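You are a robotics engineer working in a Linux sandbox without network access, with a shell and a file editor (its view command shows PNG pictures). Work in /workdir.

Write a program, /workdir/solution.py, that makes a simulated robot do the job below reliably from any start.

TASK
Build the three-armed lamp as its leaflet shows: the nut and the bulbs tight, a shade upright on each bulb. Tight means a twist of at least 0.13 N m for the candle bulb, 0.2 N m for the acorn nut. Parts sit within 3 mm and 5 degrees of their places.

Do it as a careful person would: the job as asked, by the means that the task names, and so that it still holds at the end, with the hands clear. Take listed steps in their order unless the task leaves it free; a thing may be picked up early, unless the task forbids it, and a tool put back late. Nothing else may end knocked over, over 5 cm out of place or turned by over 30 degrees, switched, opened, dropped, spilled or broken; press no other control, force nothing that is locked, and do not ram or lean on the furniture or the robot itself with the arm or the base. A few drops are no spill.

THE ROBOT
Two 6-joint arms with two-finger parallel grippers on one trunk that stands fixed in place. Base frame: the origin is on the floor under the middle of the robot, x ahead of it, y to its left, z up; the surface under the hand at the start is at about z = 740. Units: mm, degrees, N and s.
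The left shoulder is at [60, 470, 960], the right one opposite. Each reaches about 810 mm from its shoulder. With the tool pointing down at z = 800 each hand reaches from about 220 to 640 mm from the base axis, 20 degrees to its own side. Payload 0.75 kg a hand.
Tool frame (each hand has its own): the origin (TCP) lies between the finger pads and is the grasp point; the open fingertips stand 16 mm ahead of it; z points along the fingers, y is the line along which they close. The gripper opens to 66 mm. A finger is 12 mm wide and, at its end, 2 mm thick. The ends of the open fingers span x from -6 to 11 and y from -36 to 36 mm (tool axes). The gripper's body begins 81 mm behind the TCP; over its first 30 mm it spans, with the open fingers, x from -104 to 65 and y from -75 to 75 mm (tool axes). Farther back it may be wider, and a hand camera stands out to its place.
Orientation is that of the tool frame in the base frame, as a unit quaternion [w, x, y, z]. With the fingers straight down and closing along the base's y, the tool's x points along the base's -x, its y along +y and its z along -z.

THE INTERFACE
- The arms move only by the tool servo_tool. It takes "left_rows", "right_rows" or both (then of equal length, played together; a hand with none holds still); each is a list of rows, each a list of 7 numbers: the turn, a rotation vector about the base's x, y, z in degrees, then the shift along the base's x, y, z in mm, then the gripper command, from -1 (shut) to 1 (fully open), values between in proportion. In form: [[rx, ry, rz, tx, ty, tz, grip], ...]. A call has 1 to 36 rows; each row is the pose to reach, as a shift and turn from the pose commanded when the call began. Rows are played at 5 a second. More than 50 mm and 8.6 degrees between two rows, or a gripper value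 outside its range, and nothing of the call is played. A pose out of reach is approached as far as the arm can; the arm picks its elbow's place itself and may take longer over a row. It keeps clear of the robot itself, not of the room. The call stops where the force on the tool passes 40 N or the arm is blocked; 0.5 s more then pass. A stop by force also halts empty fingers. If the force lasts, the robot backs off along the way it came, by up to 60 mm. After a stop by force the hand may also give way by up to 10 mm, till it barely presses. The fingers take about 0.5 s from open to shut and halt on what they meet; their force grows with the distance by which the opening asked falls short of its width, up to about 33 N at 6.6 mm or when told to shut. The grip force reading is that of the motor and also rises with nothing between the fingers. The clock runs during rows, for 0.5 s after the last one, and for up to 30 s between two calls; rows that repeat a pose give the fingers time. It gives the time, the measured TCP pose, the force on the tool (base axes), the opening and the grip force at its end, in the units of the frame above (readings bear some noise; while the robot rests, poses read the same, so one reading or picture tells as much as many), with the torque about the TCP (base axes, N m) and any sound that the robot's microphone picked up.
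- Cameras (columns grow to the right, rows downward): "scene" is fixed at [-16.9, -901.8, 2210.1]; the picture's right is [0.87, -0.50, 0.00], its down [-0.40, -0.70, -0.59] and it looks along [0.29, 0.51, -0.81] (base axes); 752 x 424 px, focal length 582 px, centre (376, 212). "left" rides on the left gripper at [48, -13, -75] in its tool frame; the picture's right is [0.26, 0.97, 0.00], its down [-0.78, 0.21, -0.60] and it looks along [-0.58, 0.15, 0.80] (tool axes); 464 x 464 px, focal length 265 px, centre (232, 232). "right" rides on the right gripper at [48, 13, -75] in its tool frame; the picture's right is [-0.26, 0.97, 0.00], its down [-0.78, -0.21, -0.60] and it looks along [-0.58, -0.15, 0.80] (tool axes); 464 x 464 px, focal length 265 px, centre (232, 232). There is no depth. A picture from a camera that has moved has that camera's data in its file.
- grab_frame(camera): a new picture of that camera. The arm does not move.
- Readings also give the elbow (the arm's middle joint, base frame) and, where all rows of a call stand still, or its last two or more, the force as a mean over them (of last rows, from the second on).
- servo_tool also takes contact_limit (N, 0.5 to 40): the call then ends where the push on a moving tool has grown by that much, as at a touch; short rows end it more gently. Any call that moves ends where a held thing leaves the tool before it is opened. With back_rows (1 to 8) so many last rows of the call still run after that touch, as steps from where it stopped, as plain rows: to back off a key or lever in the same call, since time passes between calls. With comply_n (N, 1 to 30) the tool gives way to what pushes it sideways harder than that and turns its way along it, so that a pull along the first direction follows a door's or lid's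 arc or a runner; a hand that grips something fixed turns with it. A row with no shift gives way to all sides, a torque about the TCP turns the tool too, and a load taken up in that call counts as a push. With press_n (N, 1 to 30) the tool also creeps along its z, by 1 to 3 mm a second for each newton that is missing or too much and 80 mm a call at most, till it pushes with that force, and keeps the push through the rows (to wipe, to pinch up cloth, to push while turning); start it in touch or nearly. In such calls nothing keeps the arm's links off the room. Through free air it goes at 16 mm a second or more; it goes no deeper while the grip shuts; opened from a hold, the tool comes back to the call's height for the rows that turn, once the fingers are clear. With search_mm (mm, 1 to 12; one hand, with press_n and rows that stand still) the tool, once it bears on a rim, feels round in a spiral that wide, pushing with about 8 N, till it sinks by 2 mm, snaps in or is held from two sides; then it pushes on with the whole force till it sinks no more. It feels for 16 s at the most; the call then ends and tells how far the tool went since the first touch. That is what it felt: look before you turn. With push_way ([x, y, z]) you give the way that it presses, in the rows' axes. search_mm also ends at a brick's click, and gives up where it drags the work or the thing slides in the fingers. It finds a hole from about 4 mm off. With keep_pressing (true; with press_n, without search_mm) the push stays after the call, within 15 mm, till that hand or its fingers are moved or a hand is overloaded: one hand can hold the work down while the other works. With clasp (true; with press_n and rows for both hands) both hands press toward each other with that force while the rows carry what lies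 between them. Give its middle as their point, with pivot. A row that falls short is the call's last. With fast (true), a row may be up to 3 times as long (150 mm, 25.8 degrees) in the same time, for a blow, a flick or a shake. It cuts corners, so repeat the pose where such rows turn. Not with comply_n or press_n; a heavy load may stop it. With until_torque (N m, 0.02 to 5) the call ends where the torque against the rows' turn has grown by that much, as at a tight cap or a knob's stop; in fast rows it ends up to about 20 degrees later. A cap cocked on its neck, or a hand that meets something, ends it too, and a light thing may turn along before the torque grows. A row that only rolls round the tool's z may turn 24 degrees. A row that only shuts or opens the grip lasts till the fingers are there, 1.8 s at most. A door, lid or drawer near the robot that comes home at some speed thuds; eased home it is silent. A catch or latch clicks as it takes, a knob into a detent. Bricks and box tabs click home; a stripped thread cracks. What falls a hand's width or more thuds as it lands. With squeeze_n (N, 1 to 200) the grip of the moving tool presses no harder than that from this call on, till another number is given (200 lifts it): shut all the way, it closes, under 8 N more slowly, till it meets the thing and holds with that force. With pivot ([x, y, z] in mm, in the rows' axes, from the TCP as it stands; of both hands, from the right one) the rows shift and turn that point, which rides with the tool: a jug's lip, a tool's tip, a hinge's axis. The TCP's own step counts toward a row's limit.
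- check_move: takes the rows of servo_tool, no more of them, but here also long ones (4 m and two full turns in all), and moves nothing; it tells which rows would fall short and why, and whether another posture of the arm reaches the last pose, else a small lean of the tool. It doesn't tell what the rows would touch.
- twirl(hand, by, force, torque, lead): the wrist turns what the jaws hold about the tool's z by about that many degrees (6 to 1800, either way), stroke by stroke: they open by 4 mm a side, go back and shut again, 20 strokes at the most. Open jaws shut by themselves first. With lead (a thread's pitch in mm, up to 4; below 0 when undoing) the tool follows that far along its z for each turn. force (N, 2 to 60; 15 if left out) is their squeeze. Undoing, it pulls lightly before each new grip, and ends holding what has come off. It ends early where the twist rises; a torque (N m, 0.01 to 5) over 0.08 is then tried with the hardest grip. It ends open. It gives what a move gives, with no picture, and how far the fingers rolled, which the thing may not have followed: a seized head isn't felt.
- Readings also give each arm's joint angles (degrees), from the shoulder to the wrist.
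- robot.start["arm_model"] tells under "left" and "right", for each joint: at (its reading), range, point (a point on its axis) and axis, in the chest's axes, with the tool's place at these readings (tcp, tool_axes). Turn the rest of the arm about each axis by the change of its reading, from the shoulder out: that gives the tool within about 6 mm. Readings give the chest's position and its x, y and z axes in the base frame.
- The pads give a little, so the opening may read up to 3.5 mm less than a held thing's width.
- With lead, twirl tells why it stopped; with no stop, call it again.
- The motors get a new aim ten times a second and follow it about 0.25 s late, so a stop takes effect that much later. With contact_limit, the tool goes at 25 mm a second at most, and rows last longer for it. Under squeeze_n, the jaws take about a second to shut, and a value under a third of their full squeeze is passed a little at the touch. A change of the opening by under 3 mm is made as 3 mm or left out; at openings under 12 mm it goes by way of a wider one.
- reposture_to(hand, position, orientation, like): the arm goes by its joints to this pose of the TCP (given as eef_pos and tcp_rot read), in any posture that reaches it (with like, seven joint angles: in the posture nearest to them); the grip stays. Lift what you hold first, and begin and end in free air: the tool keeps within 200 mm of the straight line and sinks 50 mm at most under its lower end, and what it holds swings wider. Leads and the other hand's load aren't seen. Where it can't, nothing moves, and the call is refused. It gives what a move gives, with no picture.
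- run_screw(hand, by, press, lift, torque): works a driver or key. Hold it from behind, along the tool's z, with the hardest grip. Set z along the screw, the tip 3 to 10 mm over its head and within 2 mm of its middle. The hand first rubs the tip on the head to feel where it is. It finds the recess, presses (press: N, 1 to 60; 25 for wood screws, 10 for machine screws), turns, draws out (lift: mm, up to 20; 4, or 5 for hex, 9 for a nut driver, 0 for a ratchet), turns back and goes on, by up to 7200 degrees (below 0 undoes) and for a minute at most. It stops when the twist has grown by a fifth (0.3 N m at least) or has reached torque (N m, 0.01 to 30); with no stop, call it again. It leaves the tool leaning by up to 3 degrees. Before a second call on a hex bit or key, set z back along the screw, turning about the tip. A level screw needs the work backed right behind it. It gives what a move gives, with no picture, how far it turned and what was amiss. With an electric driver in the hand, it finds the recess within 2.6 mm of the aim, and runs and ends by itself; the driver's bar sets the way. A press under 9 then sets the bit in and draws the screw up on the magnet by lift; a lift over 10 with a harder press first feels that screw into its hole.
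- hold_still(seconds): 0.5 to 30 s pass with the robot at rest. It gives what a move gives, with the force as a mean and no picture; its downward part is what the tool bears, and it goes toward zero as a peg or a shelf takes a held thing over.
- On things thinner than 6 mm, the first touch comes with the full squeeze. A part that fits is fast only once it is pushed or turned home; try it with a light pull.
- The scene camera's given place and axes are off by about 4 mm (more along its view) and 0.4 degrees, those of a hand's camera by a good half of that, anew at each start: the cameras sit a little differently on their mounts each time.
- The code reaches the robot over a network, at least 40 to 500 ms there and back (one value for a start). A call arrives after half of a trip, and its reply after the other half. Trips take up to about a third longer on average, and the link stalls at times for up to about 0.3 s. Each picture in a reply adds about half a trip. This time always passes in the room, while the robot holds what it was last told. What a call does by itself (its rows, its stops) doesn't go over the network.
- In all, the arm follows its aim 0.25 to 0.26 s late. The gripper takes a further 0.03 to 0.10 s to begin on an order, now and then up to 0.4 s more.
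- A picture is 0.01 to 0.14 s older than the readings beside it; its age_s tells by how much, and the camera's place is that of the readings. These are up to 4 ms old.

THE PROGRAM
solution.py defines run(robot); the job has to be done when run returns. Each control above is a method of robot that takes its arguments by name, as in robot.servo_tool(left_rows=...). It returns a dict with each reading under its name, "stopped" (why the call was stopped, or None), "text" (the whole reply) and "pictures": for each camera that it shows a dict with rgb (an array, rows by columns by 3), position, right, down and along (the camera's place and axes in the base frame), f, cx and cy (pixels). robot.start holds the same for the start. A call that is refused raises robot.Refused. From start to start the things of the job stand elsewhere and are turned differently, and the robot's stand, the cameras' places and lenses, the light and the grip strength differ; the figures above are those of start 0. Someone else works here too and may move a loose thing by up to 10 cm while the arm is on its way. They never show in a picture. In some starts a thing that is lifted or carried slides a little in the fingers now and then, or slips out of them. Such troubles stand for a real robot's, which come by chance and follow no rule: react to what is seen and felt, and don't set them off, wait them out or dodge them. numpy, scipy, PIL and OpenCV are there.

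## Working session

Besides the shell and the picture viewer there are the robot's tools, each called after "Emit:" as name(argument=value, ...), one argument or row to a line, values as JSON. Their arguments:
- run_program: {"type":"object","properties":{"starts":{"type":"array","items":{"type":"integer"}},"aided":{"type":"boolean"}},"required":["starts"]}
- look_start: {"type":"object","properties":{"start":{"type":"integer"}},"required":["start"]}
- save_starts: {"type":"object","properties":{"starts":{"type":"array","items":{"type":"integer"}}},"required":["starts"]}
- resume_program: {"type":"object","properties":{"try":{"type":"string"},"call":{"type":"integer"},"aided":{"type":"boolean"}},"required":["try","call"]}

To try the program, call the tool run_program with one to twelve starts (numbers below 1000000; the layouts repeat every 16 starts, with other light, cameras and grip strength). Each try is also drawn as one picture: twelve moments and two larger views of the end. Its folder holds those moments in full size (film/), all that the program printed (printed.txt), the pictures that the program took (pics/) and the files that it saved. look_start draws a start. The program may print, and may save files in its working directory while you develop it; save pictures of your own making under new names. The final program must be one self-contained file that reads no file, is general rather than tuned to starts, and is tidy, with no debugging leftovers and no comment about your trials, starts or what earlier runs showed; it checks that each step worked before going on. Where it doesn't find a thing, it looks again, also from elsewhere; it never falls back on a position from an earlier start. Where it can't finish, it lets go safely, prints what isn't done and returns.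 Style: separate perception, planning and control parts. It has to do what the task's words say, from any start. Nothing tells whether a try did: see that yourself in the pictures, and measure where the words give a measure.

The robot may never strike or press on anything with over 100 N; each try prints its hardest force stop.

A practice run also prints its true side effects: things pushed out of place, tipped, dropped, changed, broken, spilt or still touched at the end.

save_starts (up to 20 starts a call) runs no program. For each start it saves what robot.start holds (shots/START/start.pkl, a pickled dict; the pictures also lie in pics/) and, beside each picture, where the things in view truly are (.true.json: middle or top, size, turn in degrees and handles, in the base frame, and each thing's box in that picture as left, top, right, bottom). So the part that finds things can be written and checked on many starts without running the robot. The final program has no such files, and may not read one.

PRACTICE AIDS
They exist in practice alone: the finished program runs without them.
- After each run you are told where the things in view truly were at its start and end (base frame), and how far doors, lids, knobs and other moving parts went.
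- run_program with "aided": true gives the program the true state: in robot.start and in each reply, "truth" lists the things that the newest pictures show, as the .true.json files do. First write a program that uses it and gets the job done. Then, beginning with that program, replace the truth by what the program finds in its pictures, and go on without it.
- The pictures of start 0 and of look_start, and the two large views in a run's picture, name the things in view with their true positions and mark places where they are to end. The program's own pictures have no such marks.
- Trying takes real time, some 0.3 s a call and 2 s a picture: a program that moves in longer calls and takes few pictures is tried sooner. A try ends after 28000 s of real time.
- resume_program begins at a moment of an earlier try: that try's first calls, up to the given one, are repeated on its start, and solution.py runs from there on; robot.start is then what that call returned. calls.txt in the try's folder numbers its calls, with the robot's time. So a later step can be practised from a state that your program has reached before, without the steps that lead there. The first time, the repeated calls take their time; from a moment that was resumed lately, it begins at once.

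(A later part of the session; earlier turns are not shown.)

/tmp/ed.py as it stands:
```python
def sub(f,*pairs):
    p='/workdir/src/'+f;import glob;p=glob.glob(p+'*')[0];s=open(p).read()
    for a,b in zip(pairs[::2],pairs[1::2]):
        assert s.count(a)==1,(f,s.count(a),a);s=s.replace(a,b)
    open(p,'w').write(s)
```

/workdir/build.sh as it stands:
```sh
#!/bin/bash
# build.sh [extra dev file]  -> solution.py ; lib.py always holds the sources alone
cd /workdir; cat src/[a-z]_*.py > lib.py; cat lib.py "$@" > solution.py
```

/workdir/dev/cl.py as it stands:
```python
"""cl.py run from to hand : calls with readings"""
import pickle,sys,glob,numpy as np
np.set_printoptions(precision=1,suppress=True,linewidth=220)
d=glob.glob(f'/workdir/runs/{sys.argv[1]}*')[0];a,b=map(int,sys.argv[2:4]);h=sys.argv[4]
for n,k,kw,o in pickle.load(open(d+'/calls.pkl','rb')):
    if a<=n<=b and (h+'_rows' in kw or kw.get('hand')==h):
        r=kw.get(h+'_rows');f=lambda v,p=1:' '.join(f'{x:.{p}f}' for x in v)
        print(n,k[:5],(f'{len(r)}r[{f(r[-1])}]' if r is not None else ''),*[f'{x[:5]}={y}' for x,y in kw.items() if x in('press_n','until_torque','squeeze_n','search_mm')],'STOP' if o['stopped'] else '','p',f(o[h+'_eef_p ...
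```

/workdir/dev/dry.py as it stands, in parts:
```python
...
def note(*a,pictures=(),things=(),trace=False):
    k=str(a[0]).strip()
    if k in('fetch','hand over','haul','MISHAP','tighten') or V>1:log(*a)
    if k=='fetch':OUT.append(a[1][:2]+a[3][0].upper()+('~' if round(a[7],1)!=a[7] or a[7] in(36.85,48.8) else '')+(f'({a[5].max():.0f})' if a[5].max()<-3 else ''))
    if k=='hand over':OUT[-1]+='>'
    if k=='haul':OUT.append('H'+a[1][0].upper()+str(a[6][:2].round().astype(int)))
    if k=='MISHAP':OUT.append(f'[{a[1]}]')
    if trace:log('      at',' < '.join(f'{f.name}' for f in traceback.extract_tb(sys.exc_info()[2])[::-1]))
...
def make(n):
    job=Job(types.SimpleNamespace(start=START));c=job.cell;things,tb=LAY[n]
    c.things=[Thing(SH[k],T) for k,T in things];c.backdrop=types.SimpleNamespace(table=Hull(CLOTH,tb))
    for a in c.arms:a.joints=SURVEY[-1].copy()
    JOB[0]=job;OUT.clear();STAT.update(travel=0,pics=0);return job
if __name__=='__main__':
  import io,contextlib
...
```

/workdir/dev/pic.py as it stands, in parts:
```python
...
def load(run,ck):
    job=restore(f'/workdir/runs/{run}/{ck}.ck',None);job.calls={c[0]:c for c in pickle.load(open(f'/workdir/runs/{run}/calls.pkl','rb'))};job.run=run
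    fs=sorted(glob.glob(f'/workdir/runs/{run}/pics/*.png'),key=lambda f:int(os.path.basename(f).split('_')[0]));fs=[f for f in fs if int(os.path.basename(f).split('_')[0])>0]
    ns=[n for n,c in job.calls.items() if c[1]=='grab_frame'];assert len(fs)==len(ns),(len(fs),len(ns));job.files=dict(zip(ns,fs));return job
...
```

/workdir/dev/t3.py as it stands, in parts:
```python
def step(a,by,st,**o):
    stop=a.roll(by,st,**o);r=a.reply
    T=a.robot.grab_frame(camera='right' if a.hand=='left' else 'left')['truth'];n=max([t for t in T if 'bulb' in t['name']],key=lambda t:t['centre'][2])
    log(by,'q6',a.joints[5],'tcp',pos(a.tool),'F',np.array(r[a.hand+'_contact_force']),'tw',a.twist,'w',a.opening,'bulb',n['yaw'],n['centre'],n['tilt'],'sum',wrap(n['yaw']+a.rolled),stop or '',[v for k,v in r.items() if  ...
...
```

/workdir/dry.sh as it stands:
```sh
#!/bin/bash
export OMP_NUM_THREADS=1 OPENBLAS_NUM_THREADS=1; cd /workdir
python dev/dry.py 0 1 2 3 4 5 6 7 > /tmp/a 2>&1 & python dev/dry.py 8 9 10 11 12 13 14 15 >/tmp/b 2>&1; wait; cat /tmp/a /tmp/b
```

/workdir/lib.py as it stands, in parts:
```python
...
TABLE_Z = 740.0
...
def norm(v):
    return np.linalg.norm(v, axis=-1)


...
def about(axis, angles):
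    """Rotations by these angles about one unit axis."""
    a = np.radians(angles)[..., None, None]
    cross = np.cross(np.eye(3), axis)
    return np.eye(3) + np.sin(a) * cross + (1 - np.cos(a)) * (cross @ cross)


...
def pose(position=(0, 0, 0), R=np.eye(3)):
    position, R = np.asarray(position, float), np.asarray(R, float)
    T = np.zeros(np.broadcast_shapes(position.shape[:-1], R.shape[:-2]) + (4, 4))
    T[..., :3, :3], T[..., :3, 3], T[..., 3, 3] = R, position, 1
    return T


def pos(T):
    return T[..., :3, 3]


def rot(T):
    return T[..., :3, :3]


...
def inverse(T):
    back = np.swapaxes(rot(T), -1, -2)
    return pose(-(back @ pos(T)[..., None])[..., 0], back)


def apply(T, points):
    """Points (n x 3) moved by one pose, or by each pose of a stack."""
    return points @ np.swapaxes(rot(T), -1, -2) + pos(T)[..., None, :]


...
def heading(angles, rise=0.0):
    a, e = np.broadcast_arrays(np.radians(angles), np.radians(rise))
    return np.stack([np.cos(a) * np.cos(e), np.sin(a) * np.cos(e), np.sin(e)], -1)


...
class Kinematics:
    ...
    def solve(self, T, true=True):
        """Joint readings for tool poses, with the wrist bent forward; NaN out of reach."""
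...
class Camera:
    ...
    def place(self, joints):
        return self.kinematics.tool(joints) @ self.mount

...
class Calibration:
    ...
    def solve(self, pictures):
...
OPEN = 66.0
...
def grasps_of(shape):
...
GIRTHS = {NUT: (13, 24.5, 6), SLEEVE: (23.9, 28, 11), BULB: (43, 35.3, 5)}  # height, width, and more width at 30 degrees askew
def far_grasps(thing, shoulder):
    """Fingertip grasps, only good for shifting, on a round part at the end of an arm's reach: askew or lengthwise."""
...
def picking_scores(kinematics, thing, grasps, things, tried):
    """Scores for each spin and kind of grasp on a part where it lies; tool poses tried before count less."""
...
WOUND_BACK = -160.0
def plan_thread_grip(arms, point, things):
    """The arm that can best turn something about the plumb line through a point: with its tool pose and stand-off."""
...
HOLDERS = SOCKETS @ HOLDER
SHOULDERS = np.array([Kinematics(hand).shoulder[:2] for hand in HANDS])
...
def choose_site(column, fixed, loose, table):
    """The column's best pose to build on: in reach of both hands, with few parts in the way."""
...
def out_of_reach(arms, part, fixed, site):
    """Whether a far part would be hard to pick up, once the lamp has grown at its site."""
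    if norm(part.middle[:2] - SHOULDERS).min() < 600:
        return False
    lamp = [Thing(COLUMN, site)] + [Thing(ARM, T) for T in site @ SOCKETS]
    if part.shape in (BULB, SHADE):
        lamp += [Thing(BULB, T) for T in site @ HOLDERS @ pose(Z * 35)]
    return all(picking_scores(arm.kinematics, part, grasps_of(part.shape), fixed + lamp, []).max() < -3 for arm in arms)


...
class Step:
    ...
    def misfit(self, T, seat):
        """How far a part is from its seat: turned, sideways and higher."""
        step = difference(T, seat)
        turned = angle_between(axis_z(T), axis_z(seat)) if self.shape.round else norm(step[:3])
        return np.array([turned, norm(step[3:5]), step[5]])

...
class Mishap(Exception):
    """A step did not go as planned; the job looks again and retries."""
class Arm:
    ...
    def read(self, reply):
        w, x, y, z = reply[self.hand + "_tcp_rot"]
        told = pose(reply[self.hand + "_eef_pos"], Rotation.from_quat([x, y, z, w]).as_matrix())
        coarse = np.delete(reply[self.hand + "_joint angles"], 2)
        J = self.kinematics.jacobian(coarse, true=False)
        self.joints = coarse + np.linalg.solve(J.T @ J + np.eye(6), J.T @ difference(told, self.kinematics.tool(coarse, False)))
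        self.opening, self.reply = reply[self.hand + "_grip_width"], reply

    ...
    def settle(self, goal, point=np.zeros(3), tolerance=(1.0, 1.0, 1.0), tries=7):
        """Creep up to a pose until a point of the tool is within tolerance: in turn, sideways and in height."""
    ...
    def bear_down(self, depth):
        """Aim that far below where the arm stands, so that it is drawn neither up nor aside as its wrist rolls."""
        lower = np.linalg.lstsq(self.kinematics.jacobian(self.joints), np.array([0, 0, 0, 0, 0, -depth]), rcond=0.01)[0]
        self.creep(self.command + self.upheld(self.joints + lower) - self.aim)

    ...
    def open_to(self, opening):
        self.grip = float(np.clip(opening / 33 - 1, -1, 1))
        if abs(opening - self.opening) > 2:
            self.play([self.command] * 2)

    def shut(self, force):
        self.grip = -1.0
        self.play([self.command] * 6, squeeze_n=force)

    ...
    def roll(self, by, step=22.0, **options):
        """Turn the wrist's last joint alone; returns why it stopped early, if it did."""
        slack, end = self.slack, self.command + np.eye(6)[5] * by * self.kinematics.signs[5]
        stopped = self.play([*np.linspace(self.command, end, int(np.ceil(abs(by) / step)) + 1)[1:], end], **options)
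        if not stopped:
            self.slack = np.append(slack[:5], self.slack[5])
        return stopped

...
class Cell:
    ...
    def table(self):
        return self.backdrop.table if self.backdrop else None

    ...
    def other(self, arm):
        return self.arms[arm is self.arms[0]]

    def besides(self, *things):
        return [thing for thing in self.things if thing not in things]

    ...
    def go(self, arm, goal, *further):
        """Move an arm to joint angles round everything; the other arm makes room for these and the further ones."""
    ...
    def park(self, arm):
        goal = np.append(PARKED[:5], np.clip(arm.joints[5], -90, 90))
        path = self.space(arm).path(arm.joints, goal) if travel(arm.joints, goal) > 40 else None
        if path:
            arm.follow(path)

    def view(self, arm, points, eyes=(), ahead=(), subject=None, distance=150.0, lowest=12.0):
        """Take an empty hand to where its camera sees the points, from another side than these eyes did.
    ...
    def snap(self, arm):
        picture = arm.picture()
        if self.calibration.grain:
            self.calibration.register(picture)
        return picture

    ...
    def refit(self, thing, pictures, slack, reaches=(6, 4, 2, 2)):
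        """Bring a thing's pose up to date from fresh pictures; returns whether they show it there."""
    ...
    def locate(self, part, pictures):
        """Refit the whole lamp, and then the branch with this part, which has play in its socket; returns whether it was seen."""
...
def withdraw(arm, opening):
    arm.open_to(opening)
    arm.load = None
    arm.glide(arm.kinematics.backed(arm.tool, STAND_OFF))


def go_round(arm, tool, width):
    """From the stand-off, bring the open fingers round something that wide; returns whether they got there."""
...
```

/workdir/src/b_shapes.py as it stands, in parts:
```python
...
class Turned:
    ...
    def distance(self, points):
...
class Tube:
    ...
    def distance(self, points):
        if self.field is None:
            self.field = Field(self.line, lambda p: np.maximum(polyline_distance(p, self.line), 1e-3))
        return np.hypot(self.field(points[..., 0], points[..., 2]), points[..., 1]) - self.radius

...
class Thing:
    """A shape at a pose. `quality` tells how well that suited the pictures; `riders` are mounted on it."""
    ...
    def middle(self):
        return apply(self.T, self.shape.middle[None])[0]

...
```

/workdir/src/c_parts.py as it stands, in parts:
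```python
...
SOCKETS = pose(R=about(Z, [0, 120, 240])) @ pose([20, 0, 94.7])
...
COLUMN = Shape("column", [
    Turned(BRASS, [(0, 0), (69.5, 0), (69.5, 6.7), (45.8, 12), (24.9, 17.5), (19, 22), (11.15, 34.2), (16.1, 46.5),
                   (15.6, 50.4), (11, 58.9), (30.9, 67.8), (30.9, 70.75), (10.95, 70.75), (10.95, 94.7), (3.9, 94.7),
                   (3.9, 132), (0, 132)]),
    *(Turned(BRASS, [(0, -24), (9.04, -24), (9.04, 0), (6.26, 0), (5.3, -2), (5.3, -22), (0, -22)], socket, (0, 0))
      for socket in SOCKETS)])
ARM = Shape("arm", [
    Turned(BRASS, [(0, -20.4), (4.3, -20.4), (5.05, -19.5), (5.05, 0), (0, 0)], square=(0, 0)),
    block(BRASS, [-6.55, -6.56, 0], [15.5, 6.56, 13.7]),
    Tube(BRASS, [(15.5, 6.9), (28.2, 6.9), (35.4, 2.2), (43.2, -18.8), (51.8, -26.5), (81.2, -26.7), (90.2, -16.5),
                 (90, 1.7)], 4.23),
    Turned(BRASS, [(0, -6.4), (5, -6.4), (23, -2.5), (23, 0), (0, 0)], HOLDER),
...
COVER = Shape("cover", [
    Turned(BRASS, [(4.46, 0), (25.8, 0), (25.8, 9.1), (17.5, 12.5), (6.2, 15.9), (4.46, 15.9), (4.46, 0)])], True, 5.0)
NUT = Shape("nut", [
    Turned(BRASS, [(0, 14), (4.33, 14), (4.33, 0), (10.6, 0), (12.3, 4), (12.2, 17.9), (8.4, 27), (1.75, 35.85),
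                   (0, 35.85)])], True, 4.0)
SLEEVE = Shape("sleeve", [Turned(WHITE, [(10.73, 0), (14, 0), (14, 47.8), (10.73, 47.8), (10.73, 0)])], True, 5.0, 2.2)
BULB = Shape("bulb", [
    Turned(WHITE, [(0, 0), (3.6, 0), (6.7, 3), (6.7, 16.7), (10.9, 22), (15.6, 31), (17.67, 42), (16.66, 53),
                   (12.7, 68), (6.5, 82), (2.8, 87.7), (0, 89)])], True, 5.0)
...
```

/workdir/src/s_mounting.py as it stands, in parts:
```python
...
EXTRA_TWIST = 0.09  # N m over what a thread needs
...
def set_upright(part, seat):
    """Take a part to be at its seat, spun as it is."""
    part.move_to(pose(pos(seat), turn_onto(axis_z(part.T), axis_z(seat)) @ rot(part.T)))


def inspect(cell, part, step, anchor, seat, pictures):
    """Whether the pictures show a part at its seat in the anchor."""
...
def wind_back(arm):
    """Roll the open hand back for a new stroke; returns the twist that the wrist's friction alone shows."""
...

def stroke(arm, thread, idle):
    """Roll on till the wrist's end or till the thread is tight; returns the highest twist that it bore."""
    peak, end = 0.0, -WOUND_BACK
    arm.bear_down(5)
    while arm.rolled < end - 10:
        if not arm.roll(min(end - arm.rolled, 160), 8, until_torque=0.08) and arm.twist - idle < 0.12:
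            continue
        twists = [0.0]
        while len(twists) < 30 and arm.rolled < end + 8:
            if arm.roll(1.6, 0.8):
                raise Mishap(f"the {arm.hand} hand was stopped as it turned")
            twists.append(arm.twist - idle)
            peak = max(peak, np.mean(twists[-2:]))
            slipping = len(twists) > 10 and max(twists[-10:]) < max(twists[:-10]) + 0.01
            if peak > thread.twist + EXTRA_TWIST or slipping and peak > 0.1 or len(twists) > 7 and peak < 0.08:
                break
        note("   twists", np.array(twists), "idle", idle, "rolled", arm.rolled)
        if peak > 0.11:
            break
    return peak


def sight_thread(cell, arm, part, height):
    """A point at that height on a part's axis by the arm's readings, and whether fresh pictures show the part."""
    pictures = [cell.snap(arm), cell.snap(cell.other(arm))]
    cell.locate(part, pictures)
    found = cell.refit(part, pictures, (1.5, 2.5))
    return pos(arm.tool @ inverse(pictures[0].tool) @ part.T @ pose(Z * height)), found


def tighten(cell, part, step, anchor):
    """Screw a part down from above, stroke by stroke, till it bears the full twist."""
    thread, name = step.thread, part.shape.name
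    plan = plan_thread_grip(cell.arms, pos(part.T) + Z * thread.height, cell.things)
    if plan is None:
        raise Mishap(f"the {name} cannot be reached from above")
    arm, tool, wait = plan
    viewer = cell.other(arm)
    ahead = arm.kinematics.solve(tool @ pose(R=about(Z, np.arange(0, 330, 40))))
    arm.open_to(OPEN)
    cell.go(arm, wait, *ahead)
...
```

View /tmp/ov.png

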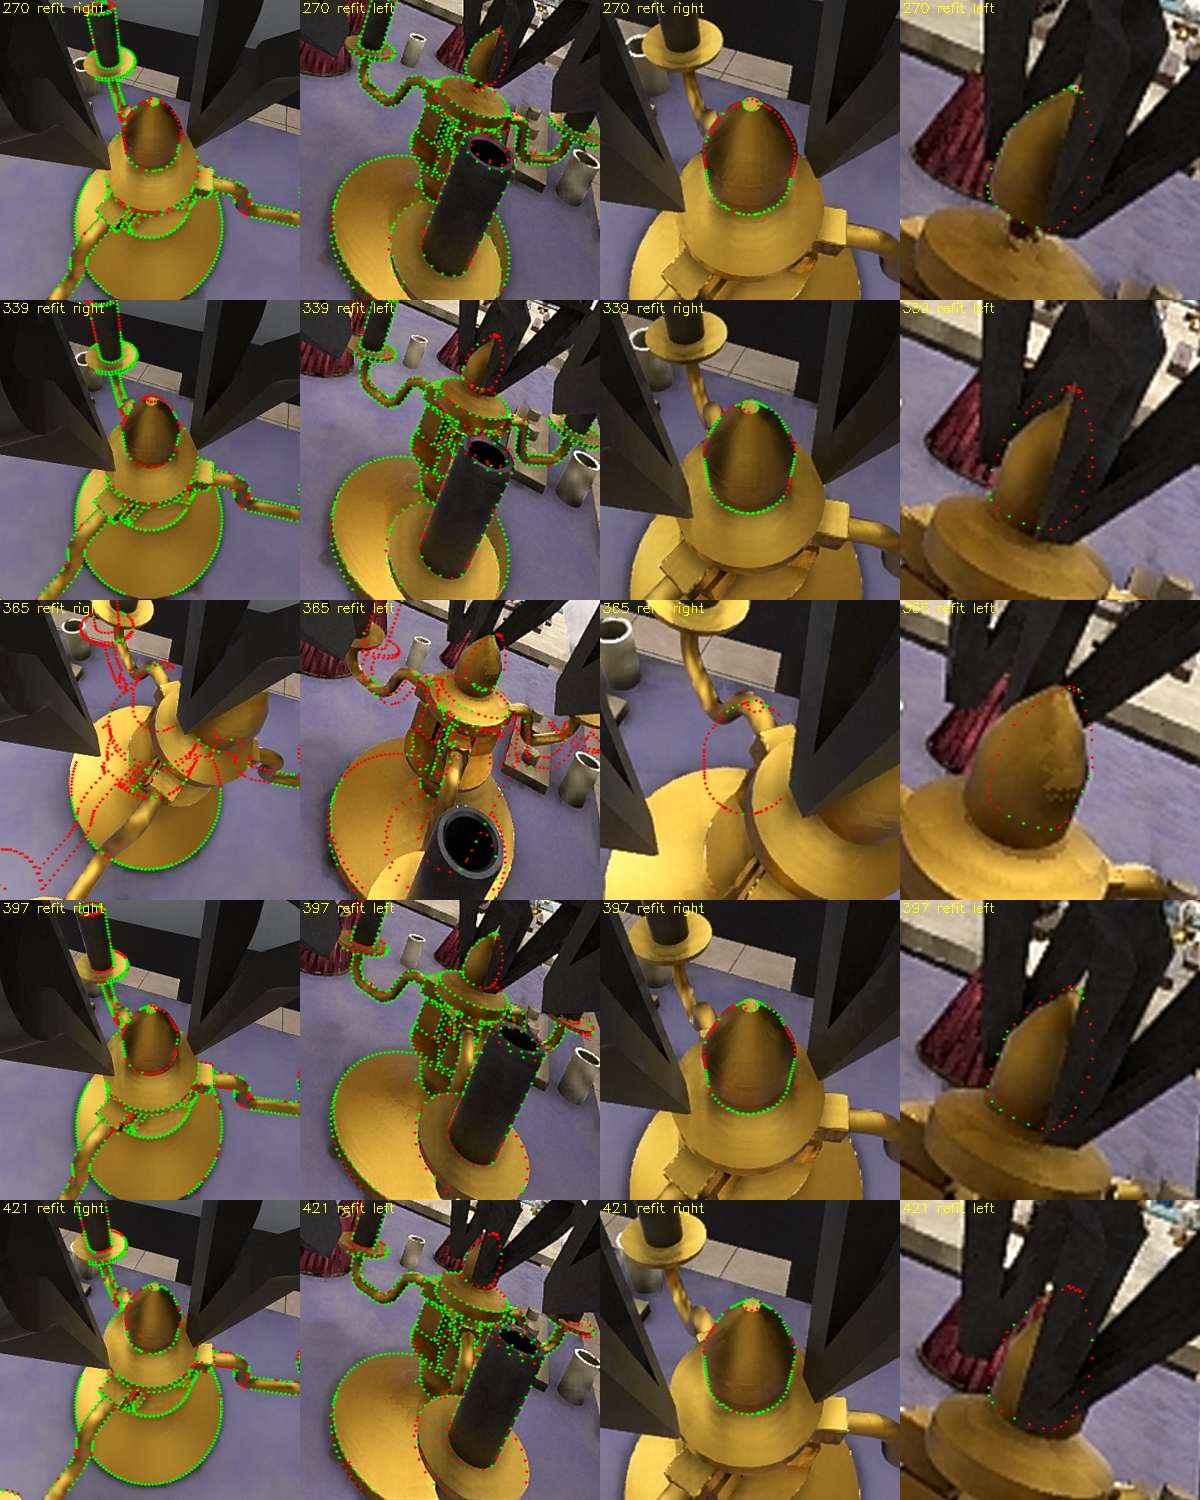

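```bash
cd /workdir; cat > /tmp/p2.py <<'EOF'
exec(open('/tmp/ed.py').read())
s=open('/workdir/src/s_mounting.py').read()
i=s.index('def stroke(')
s=s[:i]+'''def stroke(arm, thread, idle):
    """Roll on till the wrist's end, till the thread is tight or till the fingers slide off; returns the highest twist borne."""
    peak, end, narrowest = 0.0, -WOUND_BACK, arm.opening - 2.6
    arm.bear_down(5)
    while arm.rolled < end - 10 and arm.opening > narrowest:
        if not arm.roll(min(end - arm.rolled, 160), 8, until_torque=0.08) and arm.twist - idle < 0.12:
            continue
        twists = [0.0]
        while len(twists) < 30 and arm.rolled < end + 8 and arm.opening > narrowest:
            if arm.roll(1.6, 0.8):
                raise Mishap(f"the {arm.hand} hand was stopped as it turned")
            twists.append(arm.twist - idle)
            peak = max(peak, np.mean(twists[-2:]))
            slipping = len(twists) > 10 and max(twists[-10:]) < max(twists[:-10]) + 0.01
            if peak > thread.twist + EXTRA_TWIST or slipping and peak > 0.1 or len(twists) > 7 and peak < 0.08:
                break
        note("   twists", np.array(twists), "idle", idle, "rolled", arm.rolled)
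        if peak > 0.11:
            break
    return peak


def sight_thread(cell, arm, part):
    """Locate the lamp round a part; returns the pictures, and the pose that takes what they show to the arm's readings."""
    pictures = [cell.snap(arm), cell.snap(cell.other(arm))]
    if not cell.locate(part, pictures):
        raise Mishap("the lamp is not where it was")
    return pictures, arm.tool @ inverse(pictures[0].tool)


def tighten(cell, part, step, anchor):
    """Screw a part down from above, stroke by stroke, till it bears the full twist."""
    thread, name, viewer = step.thread, part.shape.name, None
    home, waist = step.seats[0] @ pose(-Z * thread.length), pose(Z * thread.height)
    plan = plan_thread_grip(cell.arms, pos(part.T @ waist), cell.things)
    if plan is None:
        raise Mishap(f"the {name} cannot be reached from above")
    arm, tool, wait = plan
    viewer = cell.other(arm)
    ahead = arm.kinematics.solve(tool @ pose(R=about(Z, np.arange(0, 330, 40))))
    arm.open_to(OPEN)
    cell.go(arm, wait, *ahead)
    cell.spots = [part.middle]
    if not cell.view(viewer, part.middle + np.outer([-8, 0, 8], Z), [pos(arm.camera.place(arm.joints))], ahead, part, 170):
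        cell.park(viewer)
    pictures, to_readings = sight_thread(cell, arm, part)
    if not cell.refit(part, pictures, (1.5, 2.5)):
        raise Mishap(f"the {name} is not on its thread")
    note("tighten", name, arm.hand, step.misfit(part.T, anchor.T @ step.seats[0]))
    go_round(arm, pose(pos(to_readings @ part.T @ waist), rot(tool)), OPEN)
    firm = 0
    for _ in range(int(thread.length / thread.pitch * 1.2) + 6):
        arm.open_to(OPEN)
        idle = wind_back(arm)
        _, to_readings = sight_thread(cell, arm, part)
        arm.settle(pose(pos(to_readings @ anchor.T @ home @ waist), rot(tool)), tolerance=(1.5, 1.0, 2.0), tries=5)
        arm.shut(200)
        if arm.opening < thread.width - 7:
            raise Mishap(f"the {name} is not on its thread")
        twist = stroke(arm, thread, idle)
        firm += twist > 1.25 * thread.twist
        left = step.misfit(part.T, anchor.T @ home)[2] - thread.pitch * (arm.rolled - WOUND_BACK) / 360
        set_upright(part, anchor.T @ home @ pose(Z * max(left, 0)))
        note("   stroke", twist, "idle", idle, "left", left, "w", arm.opening)
        if twist > thread.twist + EXTRA_TWIST or firm == 2:
            break
    withdraw(arm, OPEN)
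    if not inspect(cell, part, step, anchor, home, [cell.snap(arm), cell.snap(viewer)]) or not firm:
        raise Mishap(f"the {name} did not come tight on its seat")
'''
s=s.replace('thread, name, viewer = step.thread, part.shape.name, None','thread, name = step.thread, part.shape.name')
open('/workdir/src/s_mounting.py','w').write(s)
EOF
python /tmp/p2.py; for r in runs/024_start11[279] runs/024_start12[24]; do grep -E "refit (column|arm) " $r/log.txt | awk '{print $NF}' | sort -n | head -6 | tr '\n' ' '; echo; done; for n in 112 117 122; do python dev/cl.py 024_start$n 0 2000 left | grep -A2 -B0 'squee=200' | grep -E "squee=200|until" | awk '{print $NF}' | tr '\n' ' '; echo; done
```

```text
0.12 0.14 0.39 0.4 0.5 0.52 
0.03 0.2 0.41 0.47 0.48 0.48 
0.05 0.23 0.23 0.37 0.39 0.43 
0.09 0.21 0.32 0.43 0.45 0.5 
0.19 0.19 0.41 0.47 0.5 0.53 
17.9 13.4 13.3 19.7 19.9 32.1 32.1 31.8 31.8 32.6 32.6 31.5 31.5 32.1 32.1 32.8 32.8 33.3 33.3 31.5 31.5 
18.0 13.5 13.5 13.5 23.7 23.7 24.9 23.7 23.7 23.7 23.7 23.7 24.6 24.6 24.9 23.7 24.6 24.6 24.6 23.7 24.9 24.9 32.4 32.1 32.4 32.4 32.1 32.1 32.4 32.4 32.1 32.1 32.7 32.7 33.3 33.3 31.5 31.5 
17.6 20.0 13.2 8.0 13.2 20.4 13.2 24.8 24.4 24.8 24.8 24.4 24.4 24.8 24.8 24.8 24.8 24.8 24.8 24.8 24.8 34.4 34.4 33.2 33.2 0.0 32.8 32.8 33.2 33.2 31.2 31.2 32.0 32.0 32.0 32.0 32.8 32.8 32.8 32.4 32.8 32.8 31.2 31.2 32.0 32.0 32.4 32.4 32.8 32.8 
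```

```bash
cd /workdir; for r in 112 117 119 122 124; do python dev/lg.py 024_start$r 0 2000 | grep -A2 -E "refit (column|arm) .* q \.[0-2]" | grep -v -- '^--' | cut -c1-110; echo; done
```

```text
 184 refit arm [-.13 -1.8 3.2 -5.1 -2.3 -.54] [.22] [282] q .14
 184 MISHAP the arm is not where it should be
 184 at put_down < shift_one < add_part < next_move < work
 889 refit arm [-.35 -.02 .11 .14 -.49 .03] [.20 .32] [89 15] q .12
 889 lowered [.87 .30 -.89]
 894 refit column [-.03 -.14 -.09 -.37 -1.4 .81] [.80 .76] [431 43] q .69

 861 refit arm [-.12 -.06 -.04 .29 -.83 -.16] [.54 .51] [9 34] q .20
 861 lowered [.84 2.4 2.5]
 866 refit column [.21 .04 .56 .73 -.82 -.76] [.74 .67] [485 20] q .68
 897 refit arm [-.03 -.01 .01 .11 .07 .10] [.00 .74] [1 14] q .03
 897 lowered [2.9 4.4 .20]
 902 refit column [-.13 .06 .22 -.23 1.5 .41] [.75 .82] [199 191] q .70

 973 refit column [-.19 .19 -.16 -.68 -.31 .08] [.00 .73] [0 30] q .23
 973 refit arm [-.24 .21 -.03 -.40 -.24 .09] [.00 .71] [0 31] q .23
 973 lowered [2.2 2.6 .16]
 978 refit column [.06 -.19 .24 -.37 .31 1.3] [.44 .78] [30 216] q .61
1002 refit arm [-.04 -.02 .02 -.18 .07 .11] [.00 .84] [0 14] q .05
1002 lowered [.33 1.4 .17]
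1007 refit column [.03 -.09 .29 .16 -.81 .78] [.67 .78] [444 453] q .66

1195 refit arm [-.43 .04 .02 .58 .86 .46] [.17 .00] [51 4] q .09
1195 lowered [2.5 2.3 3.0]
1200 refit column [.29 -.56 -.06 -.38 -.60 -.26] [.62 .80] [62 163] q .69
1262 refit arm [.02 .08 -.02 -.32 .26 -.77] [.37 .66] [22 16] q .21
1262 lowered [2.9 2.2 1.2]
1267 refit column [.29 .03 -.02 -.07 -.01 -.35] [.62 .79] [15 581] q .72

 365 refit column [.59 -1.7 -.51 4.5 2.7 2.2] [.23 .27] [748 621] q .19
 365 refit nut [-.18 .11 -.00 1.3 -1.4 .16] [.14 .41] [65 19] q .17
 368 call {} | stopped in row 1 (right hand): the force on the tool passed its limit at 43 N (the readings are
 914 refit arm [-.03 .06 .02 -.10 -.08 -.16] [.59 .62] [11 17] q .19
 914 lowered [.06 .59 .58]
 919 refit column [-.22 -.16 .10 -.09 .41 .45] [.76 .77] [363 22] q .65
```

```bash
cd /workdir; cat > /tmp/p3.py <<'EOF'
exec(open('/tmp/ed.py').read())
sub('j_','''    """Whether a far part would be hard to pick up, once the lamp has grown at its site."""
    if norm(part.middle[:2] - SHOULDERS).min() < 600:
''','''    """Whether a part, far from the arms or close to the site, would be hard to pick up once the lamp has grown there."""
    if norm(part.middle[:2] - SHOULDERS).min() < 600 and norm((part.middle - pos(site))[:2]) > 220:
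''')
EOF
python /tmp/p3.py; ./build.sh dev/h.py; cat > dev/drop.py <<'EOF'
"""how often is a part that lies near the lamp beyond all grasps"""
import sys;args=sys.argv[1:];sys.argv=sys.argv[:1]
src=open('/workdir/dev/dry.py').read();exec(src[:src.index("if __name__")])
rng=np.random.default_rng(int(args[0]));res=[]
def lying(shape,xy):
    R=about(Z,rng.uniform(0,360))
    if shape is BULB:R=R@about(Y,102)
    elif shape is SLEEVE or shape is NUT and rng.random()<0.7:R=R@about(Y,90)
    elif shape is COVER and rng.random()<0.4:R=R@about(Y,180)
    t=Thing(shape,pose([*xy,0],R)@pose(-shape.middle));t.T[2,3]+=TABLE_Z+0.3-apply(t.T,shape.points)[:,2].min();return t
for n in map(int,args):
    job=make(n);c=job.cell;c.wary=False;fixed=c.besides(c.column,*job.loose);site=choose_site(c.column,fixed,job.loose,c.table)
    lamp=[Thing(COLUMN,site)]+[Thing(ARM,T) for T in site@SOCKETS]
    for shape in (COVER,NUT,SLEEVE,BULB):
        ex=[Thing(BULB,T) for T in site@HOLDERS@pose(Z*35)][:2]*(shape is BULB);k=0
        while k<14:
            d=rng.uniform(60,190);a=rng.uniform(0,360);t=lying(shape,(pos(site)+heading(a)*d)[:2]);things=fixed+lamp+ex
            if c.table.distance(t.middle[None])[0]>-10 or min(o.distance(apply(t.T,shape.points),5).min() for o in things)<0:continue
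            k+=1;s=max(picking_scores(arm.kinematics,t,grasps_of(shape),things,[]).max() for arm in c.arms)
            if not np.isfinite(s) and shape in GIRTHS:s=max(picking_scores(arm.kinematics,t,far_grasps(t,arm.kinematics.shoulder),things,[]).max() for arm in c.arms)-100
            res.append((n,shape.name,d,a,s,*t.middle[:2]))
pickle.dump(res,open(f'/tmp/drop{args[0]}.pkl','wb'))
EOF
(OMP_NUM_THREADS=1 python dev/drop.py 0 2 4 6 8 10 & OMP_NUM_THREADS=1 python dev/drop.py 1 3 5 7 9 11 & wait); python - <<'EOF'
import pickle,numpy as np
R=pickle.load(open('/tmp/drop0.pkl','rb'))+pickle.load(open('/tmp/drop1.pkl','rb'))
for nm in ('cover','nut','sleeve','bulb'):
    A=np.array([r[2:] for r in R if r[1]==nm])
    print(nm,[f'{lo}-{hi}: none {np.isinf(A[m,2]).mean():.2f} far-only {((A[m,2]<-50)&np.isfinite(A[m,2])).mean():.2f} n{m.sum()}' for lo,hi in((60,110),(110,140),(140,190)) for m in [(A[:,0]>=lo)&(A[:,0]<hi)]])
    print('  angles of none',np.sort(A[np.isinf(A[:,2]),1]).astype(int))
EOF
```

```text
cover ['60-110: none 0.30 far-only 0.00 n40', '110-140: none 0.14 far-only 0.00 n42', '140-190: none 0.00 far-only 0.00 n86']
  angles of none [  2   6  15  32  71  78 129 166 190 232 234 250 270 273 283 320 346 350]
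nut ['60-110: none 0.24 far-only 0.35 n63', '110-140: none 0.04 far-only 0.30 n53', '140-190: none 0.00 far-only 0.13 n52']
  angles of none [ 15  29  65  82 106 120 164 169 196 203 274 275 278 317 327 327 340]
sleeve ['60-110: none 0.24 far-only 0.16 n38', '110-140: none 0.12 far-only 0.12 n52', '140-190: none 0.08 far-only 0.10 n78']
  angles of none [ 10  12  20  21  33  38  39  39  48  63 101 136 138 148 154 164 211 218
 245 320 333]
bulb ['60-110: none 0.35 far-only 0.14 n43', '110-140: none 0.12 far-only 0.14 n43', '140-190: none 0.04 far-only 0.09 n82']
  angles of none [  2   6  14  24  24  26  27  31  33  38  69 105 127 144 177 179 196 216
 247 310 337 345 351]
```

```bash
cd /workdir; cp -r src /tmp/src_bak5; timeout 570 ./dry.sh | cut -c1-300
```

```text
0 60s 46 m 166 pics buLv coRv nuR~v HL[350  10] arL arL arLv arL> coR nuR slL slR slR buL buL buL shR shR shR  
1 43s 49 m 166 pics coLv HR[360  30] HL[360  30] arL arL arL(-6)> coL nuL~v nuL slR slR slR buL buL buL(-4) shR shR shR  
2 47s 50 m 168 pics shRv HR[330 -40] HR[330 -40] HR[330 -40] arL arL arL(-5)> coR nuR slR slR slR buL buL buL shR shR shR  
3 40s 50 m 168 pics arLv arLv HL[360  20] HR[360  20] arL arL arL> coR nuL slR slR slR buL buL buL shR shR shRv shR  
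4 60s 51 m 168 pics nuL~v coLv buRv HL[320  30] arL arL> arL(-4)> coL nuL slR slR slR buR buL buL shR shR shR  
5 36s 42 m 158 pics HL[350  30] arL arL arL coR nuR slR slR slL buL buL buL(-3)> shR shR shR  
6 51s 53 m 175 pics slLv nuL~v HL[370  90] HL[370  90] arL arL arL(-5)> coL nuL slR slL slL buL buL buL shR shR(-4) shL shR  
7 56s 62 m 186 pics buLv arLv coLv HL[360  80] HL[360  80] HL[360  80] HL[360  80] arL arL(-6)> arL(-12)>> coL nuR slR slR slR buL buL buL shR shR shRv shR  
8 47s 44 m 158 pics nuR~v buR~(-4)v HR[320  80] arL arL arL coR nuR slR slR slR buL buR buL shR shR shR  
9 51s 58 m 176 pics arRv buLv coRv HL[330 -10] HR[330 -10] HR[330 -10] arR arL(-4)> arL(-7)> coR nuL slL slR slR buL buL buL shR shR shR  
10 68s 65 m 182 pics buLv nuLv HL[370 190] arL(-13)>> arL(-13)>> arL(-14)>> coL nuL slL [gap -4.0 in withdraw] slR slL buL buL buL shL shR shR [room -0.5 in line_up]  
11 50s 55 m 172 pics slRv coLv HR[370  20] arL arL> arL(-7)> coL nuR slR slR slR buL buL buL(-4)> shR shR shRv shR  
12 45s 48 m 156 pics slLv HR[320 -30] arL arL arL coR nuL slL slR slR buL buL buL shR shR shR  
13 59s 50 m 170 pics slLv buRv nuRv HR[370 -30] arL arL> arL(-4)> coL nuR slR slR slL buL buR buL~v buL shR shR shR  
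14 53s 49 m 168 pics buLv buRv coRv HR[330 -20] arL arL> arL(-4)> coR nuR slR slR slR buR buL buL shR shR shR  
15 104s 61 m 186 pics arLv slRv coLv HL[360  80] nuL~(-7)v arL(-4)> arL(-12)>> arL(-13)>> coL nuL slR slR slR buL buL buL(-3)> [no view in hand_over] [no way was found for the right arm]v buL shR shR shR  
```

Emit:
run_program(
  starts=[129,130,131,132,134,136],
)

```text
start 129: the program ran to its end; ended at 2162 s after 1088 calls; force stops 0; side effects: none; picture: runs/025_start129/film.png
truly, at the start (base frame, mm): lamp column middle [505.0, 13.0, 807.0], turned -94.0 degrees; lamp arm middle [528.0, 184.0, 783.0], turned -24.0 degrees; candle sleeve middle [316.0, -235.0, 764.0], turned 45.0 degrees; small red shade middle [642.0, -167.0, 778.0], turned -176.0 degrees; lamp arm middle [580.0, 317.0, 805.0], turned 97.0 degrees; candle sleeve middle [464.0, -120.0, 764.0], turned -47.0 degrees; small red shade middle [540.0, -443.0, 778.0], turned 126.0 degrees; lamp arm middle [759.0, 443.0, 756.0], turned -34.0 degrees; candle sleeve middle [364.0, -337.0, 764.0], turned 42.0 degrees; small red shade middle [489.0, -287.0, 778.0], turned -90.0 degrees; column cover middle [359.0, 71.0, 748.0], turned 79.0 degrees; candle bulb middle [422.0, 173.0, 757.0], turned -72.0 degrees; candle bulb middle [311.0, 360.0, 757.0], turned -27.0 degrees; candle bulb middle [389.0, 503.0, 757.0], turned 140.0 degrees; acorn nut middle [643.0, 126.0, 753.0], turned -116.0 degrees; sleeve board middle [370.0, -185.0, 753.0], turned -90.0 degrees
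truly, at the end (base frame, mm): lamp column middle [372.0, 38.0, 807.0], turned -56.0 degrees; lamp arm middle [306.0, 70.0, 846.0], turned 154.0 degrees; candle sleeve middle [273.0, 87.0, 867.0], turned -163.0 degrees; small red shade middle [274.0, 87.0, 927.0], turned -90.0 degrees; candle sleeve middle [377.0, -71.0, 867.0], turned 174.0 degrees; small red shade middle [377.0, -71.0, 928.0], turned 95.0 degrees; lamp arm middle [375.0, -35.0, 846.0], turned -88.0 degrees; candle sleeve middle [465.0, 98.0, 867.0], turned -176.0 degrees; small red shade middle [464.0, 98.0, 927.0], turned -60.0 degrees; candle bulb middle [273.0, 87.0, 918.0], turned 91.0 degrees; candle bulb middle [377.0, -72.0, 918.0], turned 84.0 degrees; candle bulb middle [465.0, 97.0, 918.0], turned 90.0 degrees; acorn nut middle [372.0, 38.0, 883.0], turned 68.0 degrees; bulb rack middle [385.0, 340.0, 751.0], turned -90.0 degrees; sleeve board middle [370.0, -185.0, 753.0], turned -90.0 degrees; arm rack middle [580.0, 311.0, 767.0], turned 97.0 degrees
The lamp is built.

start 130: the program ran to its end; ended at 2025 s after 888 calls; force stops 0; side effects: none; picture: runs/025_start130/film.png
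truly, at the start (base frame, mm): lamp column middle [520.0, 12.0, 807.0], turned 90.0 degrees; lamp arm middle [391.0, 282.0, 805.0], turned 97.0 degrees; candle sleeve middle [417.0, -371.0, 764.0], turned -25.0 degrees; small red shade middle [352.0, -25.0, 778.0], turned -36.0 degrees; lamp arm middle [457.0, 290.0, 805.0], turned 97.0 degrees; candle sleeve middle [347.0, -149.0, 764.0], turned -77.0 degrees; small red shade middle [566.0, -373.0, 778.0], turned -6.0 degrees; lamp arm middle [489.0, 397.0, 763.0], turned -111.0 degrees; candle sleeve middle [358.0, -228.0, 764.0], turned 19.0 degrees; small red shade middle [308.0, -436.0, 778.0], turned -155.0 degrees; column cover middle [217.0, 12.0, 748.0], turned -135.0 degrees; candle bulb middle [466.0, 159.0, 757.0], turned 109.0 degrees; candle bulb middle [292.0, 468.0, 757.0], turned -121.0 degrees; candle bulb middle [370.0, 125.0, 757.0], turned 52.0 degrees; acorn nut middle [413.0, -171.0, 753.0], turned 115.0 degrees; sleeve board middle [270.0, -235.0, 753.0], turned -90.0 degrees
truly, at the end (base frame, mm): lamp column middle [331.0, -35.0, 807.0], turned 118.0 degrees; lamp arm middle [335.0, 38.0, 846.0], turned 86.0 degrees; small red shade middle [425.0, -94.0, 928.0], turned -162.0 degrees; lamp arm middle [266.0, -68.0, 846.0], turned -154.0 degrees; small red shade middle [337.0, 75.0, 927.0], turned 127.0 degrees; lamp arm middle [393.0, -74.0, 847.0], turned -32.0 degrees; small red shade middle [232.0, -84.0, 927.0], turned -77.0 degrees; column cover middle [330.0, -35.0, 857.0], turned -104.0 degrees; candle bulb middle [337.0, 75.0, 918.0], turned 62.0 degrees; candle bulb middle [424.0, -93.0, 918.0], turned 118.0 degrees; candle bulb middle [232.0, -84.0, 918.0], turned -167.0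 degrees; acorn nut middle [331.0, -35.0, 883.0], turned -94.0 degrees; bulb rack middle [285.0, 290.0, 751.0], turned -90.0 degrees; sleeve board middle [270.0, -235.0, 753.0], turned -90.0 degrees; arm rack middle [456.0, 284.0, 767.0], turned 96.0 degrees
The lamp is built.

start 131: the program ran to its end; ended at 2534 s after 1183 calls; force stops 0; side effects: none; picture: runs/025_start131/film.png
truly, at the start (base frame, mm): lamp column middle [591.0, 63.0, 807.0], turned 172.0 degrees; lamp arm middle [436.0, 28.0, 783.0], turned 79.0 degrees; candle sleeve middle [300.0, -165.0, 764.0], turned -40.0 degrees; small red shade middle [662.0, -155.0, 778.0], turned -25.0 degrees; lamp arm middle [412.0, 127.0, 757.0], turned 8.0 degrees; candle sleeve middle [361.0, -221.0, 753.0], turned 100.0 degrees; small red shade middle [634.0, -342.0, 778.0], turned 180.0 degrees; lamp arm middle [652.0, 392.0, 773.0], turned -94.0 degrees; candle sleeve middle [312.0, -278.0, 764.0], turned -43.0 degrees; small red shade middle [484.0, -372.0, 778.0], turned 18.0 degrees; column cover middle [506.0, -104.0, 748.0], turned 51.0 degrees; candle bulb middle [303.0, 177.0, 757.0], turned 122.0 degrees; candle bulb middle [303.0, 262.0, 757.0], turned 149.0 degrees; candle bulb middle [483.0, 473.0, 757.0], turned 2.0 degrees; acorn nut middle [529.0, 200.0, 753.0], turned 162.0 degrees; sleeve board middle [411.0, -202.0, 753.0], turned -81.0 degrees
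truly, at the end (base frame, mm): lamp column middle [376.0, 19.0, 807.0], turned -168.0 degrees; lamp arm middle [393.0, -52.0, 846.0], turned -76.0 degrees; small red shade middle [461.0, 88.0, 927.0], turned 93.0 degrees; lamp arm middle [306.0, 41.0, 846.0], turned 162.0 degrees; small red shade middle [271.0, 52.0, 928.0], turned -92.0 degrees; lamp arm middle [432.0, 66.0, 847.0], turned 39.0 degrees; small red shade middle [401.0, -89.0, 927.0], turned 108.0 degrees; column cover middle [375.0, 19.0, 857.0], turned -31.0 degrees; candle bulb middle [461.0, 89.0, 918.0], turned 64.0 degrees; candle bulb middle [271.0, 53.0, 918.0], turned 66.0 degrees; candle bulb middle [402.0, -88.0, 918.0], turned 109.0 degrees; acorn nut middle [376.0, 19.0, 883.0], turned 82.0 degrees; bulb rack middle [385.0, 340.0, 751.0], turned -90.0 degrees; sleeve board middle [411.0, -202.0, 753.0], turned -81.0 degrees; arm rack middle [560.0, 313.0, 767.0], turned 90.0 degrees
Trying again: the arm is not where it should be
Trying again: the arm is not where it should be
Trying again: the right arm cannot reach that far
Trying again: zero-size array to reduction operation maximum which has no identity
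Trying again: the shade is not where it was
Trying again: the left arm was stopped on its way: stopped in row 7 (left hand): the arm was blocked; the commanded pose is now the measured one
Trying again: the left arm was stopped on its way: stopped in row 22 (left hand): the arm was blocked (forearm on something outside); the commanded pose is now the measured one
Trying again: the left arm was stopped on its way: stopped in row 12 (left hand): the arm was blocked (hand on something outside); the commanded pose is now the measured one
Not done: 1 x shade

start 132: the program ran to its end; ended at 2179 s after 1088 calls; force stops 0; side effects: none; picture: runs/025_start132/film.png
truly, at the start (base frame, mm): lamp column middle [420.0, 50.0, 807.0], turned -90.0 degrees; lamp arm middle [394.0, 426.0, 756.0], turned 31.0 degrees; small red shade middle [474.0, -107.0, 778.0], turned -7.0 degrees; lamp arm middle [502.0, 182.0, 783.0], turned 162.0 degrees; candle sleeve middle [291.0, -350.0, 764.0], turned -16.0 degrees; small red shade middle [614.0, -302.0, 778.0], turned -119.0 degrees; lamp arm middle [630.0, 300.0, 763.0], turned 103.0 degrees; candle sleeve middle [489.0, -224.0, 764.0], turned -72.0 degrees; small red shade middle [393.0, -239.0, 778.0], turned -87.0 degrees; column cover middle [307.0, 63.0, 748.0], turned -99.0 degrees; candle bulb middle [318.0, 167.0, 757.0], turned 119.0 degrees; candle bulb middle [562.0, 100.0, 757.0], turned 11.0 degrees; acorn nut middle [312.0, -57.0, 753.0], turned -46.0 degrees; sleeve board middle [270.0, -185.0, 753.0], turned -90.0 degrees; arm rack middle [476.0, 314.0, 767.0], turned 88.0 degrees; bulb rack middle [285.0, 340.0, 751.0], turned -90.0 degrees
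truly, at the end (base frame, mm): lamp column middle [330.0, 23.0, 807.0], turned -59.0 degrees; lamp arm middle [265.0, 58.0, 847.0], turned 152.0 degrees; candle sleeve middle [426.0, 77.0, 867.0], turned -123.0 degrees; small red shade middle [329.0, -87.0, 927.0], turned 71.0 degrees; lamp arm middle [393.0, 59.0, 846.0], turned 29.0 degrees; candle sleeve middle [233.0, 75.0, 867.0], turned -1.0 degrees; small red shade middle [426.0, 77.0, 928.0], turned -50.0 degrees; lamp arm middle [329.0, -50.0, 846.0], turned -91.0 degrees; candle sleeve middle [329.0, -86.0, 867.0], turned -44.0 degrees; small red shade middle [233.0, 75.0, 927.0], turned -119.0 degrees; column cover middle [330.0, 24.0, 857.0], turned 103.0 degrees; candle bulb middle [233.0, 75.0, 918.0], turned 66.0 degrees; candle bulb middle [426.0, 77.0, 918.0], turned -61.0 degrees; candle bulb middle [329.0, -87.0, 918.0], turned -165.0 degrees; acorn nut middle [330.0, 23.0, 883.0], turned -28.0 degrees; bulb rack middle [285.0, 340.0, 751.0], turned -90.0 degrees
Trying again: the left hand did not get its grip
Trying again: the left hand did not get its grip
Trying again: the left arm was stopped: stopped in row 7 (left hand): the held thing left the tool; the commanded pose is now the measured one
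Trying again: the nut is not on its thread
The lamp is built.

start 134: the program ran to its end; ended at 2051 s after 929 calls; force stops 0; side effects: none; picture: runs/025_start134/film.png
truly, at the start (base frame, mm): lamp column middle [607.0, 159.0, 807.0], turned -166.0 degrees; lamp arm middle [531.0, 454.0, 800.0], turned 107.0 degrees; candle sleeve middle [459.0, 215.0, 764.0], turned -132.0 degrees; small red shade middle [545.0, -24.0, 778.0], turned 17.0 degrees; lamp arm middle [334.0, 262.0, 783.0], turned -132.0 degrees; candle sleeve middle [306.0, -45.0, 764.0], turned -67.0 degrees; small red shade middle [625.0, -245.0, 778.0], turned -104.0 degrees; lamp arm middle [618.0, 477.0, 771.0], turned -120.0 degrees; candle sleeve middle [430.0, -94.0, 764.0], turned 35.0 degrees; small red shade middle [447.0, -332.0, 778.0], turned 6.0 degrees; column cover middle [444.0, 283.0, 748.0], turned 170.0 degrees; candle bulb middle [521.0, 584.0, 757.0], turned 156.0 degrees; candle bulb middle [533.0, 327.0, 757.0], turned 127.0 degrees; candle bulb middle [303.0, 407.0, 757.0], turned 64.0 degrees; acorn nut middle [452.0, 99.0, 753.0], turned 52.0 degrees; sleeve board middle [370.0, -85.0, 753.0], turned -90.0 degrees
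truly, at the end (base frame, mm): lamp column middle [374.0, 92.0, 807.0], turned 179.0 degrees; lamp arm middle [438.0, 125.0, 847.0], turned 26.0 degrees; small red shade middle [471.0, 141.0, 927.0], turned 127.0 degrees; lamp arm middle [312.0, 130.0, 846.0], turned 147.0 degrees; small red shade middle [281.0, 151.0, 926.0], turned -97.0 degrees; lamp arm middle [373.0, 19.0, 846.0], turned -90.0 degrees; small red shade middle [374.0, -19.0, 927.0], turned 123.0 degrees; column cover middle [374.0, 92.0, 857.0], turned -16.0 degrees; candle bulb middle [472.0, 141.0, 918.0], turned 95.0 degrees; candle bulb middle [280.0, 150.0, 918.0], turned 53.0 degrees; candle bulb middle [373.0, -19.0, 918.0], turned -143.0 degrees; acorn nut middle [374.0, 92.0, 883.0], turned 52.0 degrees; bulb rack middle [385.0, 440.0, 751.0], turned -90.0 degrees; arm rack middle [579.0, 439.0, 767.0], turned 92.0 degrees; sleeve board middle [370.0, -85.0, 753.0], turned -90.0 degrees
The lamp is built.

start 136: the program ran to its end; ended at 2153 s after 1104 calls; force stops 0; side effects: none; picture: runs/025_start136/film.png
truly, at the start (base frame, mm): lamp column middle [487.0, 8.0, 807.0], turned -95.0 degrees; lamp arm middle [444.0, 269.0, 805.0], turned 90.0 degrees; candle sleeve middle [533.0, -288.0, 764.0], turned -101.0 degrees; small red shade middle [573.0, -167.0, 778.0], turned 64.0 degrees; lamp arm middle [510.0, 269.0, 805.0], turned 90.0 degrees; candle sleeve middle [313.0, -81.0, 764.0], turned 45.0 degrees; small red shade middle [538.0, -428.0, 778.0], turned 93.0 degrees; lamp arm middle [512.0, 136.0, 783.0], turned -14.0 degrees; candle sleeve middle [367.0, -382.0, 764.0], turned 70.0 degrees; small red shade middle [431.0, -292.0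, 778.0], turned -92.0 degrees; column cover middle [454.0, -133.0, 748.0], turned -178.0 degrees; candle bulb middle [409.0, 415.0, 757.0], turned 35.0 degrees; candle bulb middle [570.0, 411.0, 757.0], turned -34.0 degrees; candle bulb middle [635.0, -3.0, 757.0], turned 174.0 degrees; acorn nut middle [343.0, -18.0, 753.0], turned -97.0 degrees; sleeve board middle [320.0, -235.0, 753.0], turned -90.0 degrees
truly, at the end (base frame, mm): lamp column middle [335.0, 83.0, 807.0], turned -89.0 degrees; lamp arm middle [298.0, 146.0, 846.0], turned 120.0 degrees; small red shade middle [446.0, 86.0, 927.0], turned 98.0 degrees; lamp arm middle [299.0, 19.0, 846.0], turned -120.0 degrees; small red shade middle [280.0, 178.0, 927.0], turned -131.0 degrees; lamp arm middle [408.0, 84.0, 847.0], turned 1.0 degrees; small red shade middle [280.0, -12.0, 927.0], turned -153.0 degrees; column cover middle [336.0, 82.0, 857.0], turned -68.0 degrees; candle bulb middle [280.0, 178.0, 918.0], turned 57.0 degrees; candle bulb middle [280.0, -13.0, 918.0], turned -151.0 degrees; candle bulb middle [445.0, 85.0, 918.0], turned -56.0 degrees; acorn nut middle [335.0, 83.0, 883.0], turned 135.0 degrees; bulb rack middle [335.0, 290.0, 751.0], turned -90.0 degrees; sleeve board middle [319.0, -238.0, 753.0], turned -90.0 degrees; arm rack middle [508.0, 263.0, 767.0], turned 89.0 degrees
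Trying again: the nut is not on its thread
The lamp is built.
```

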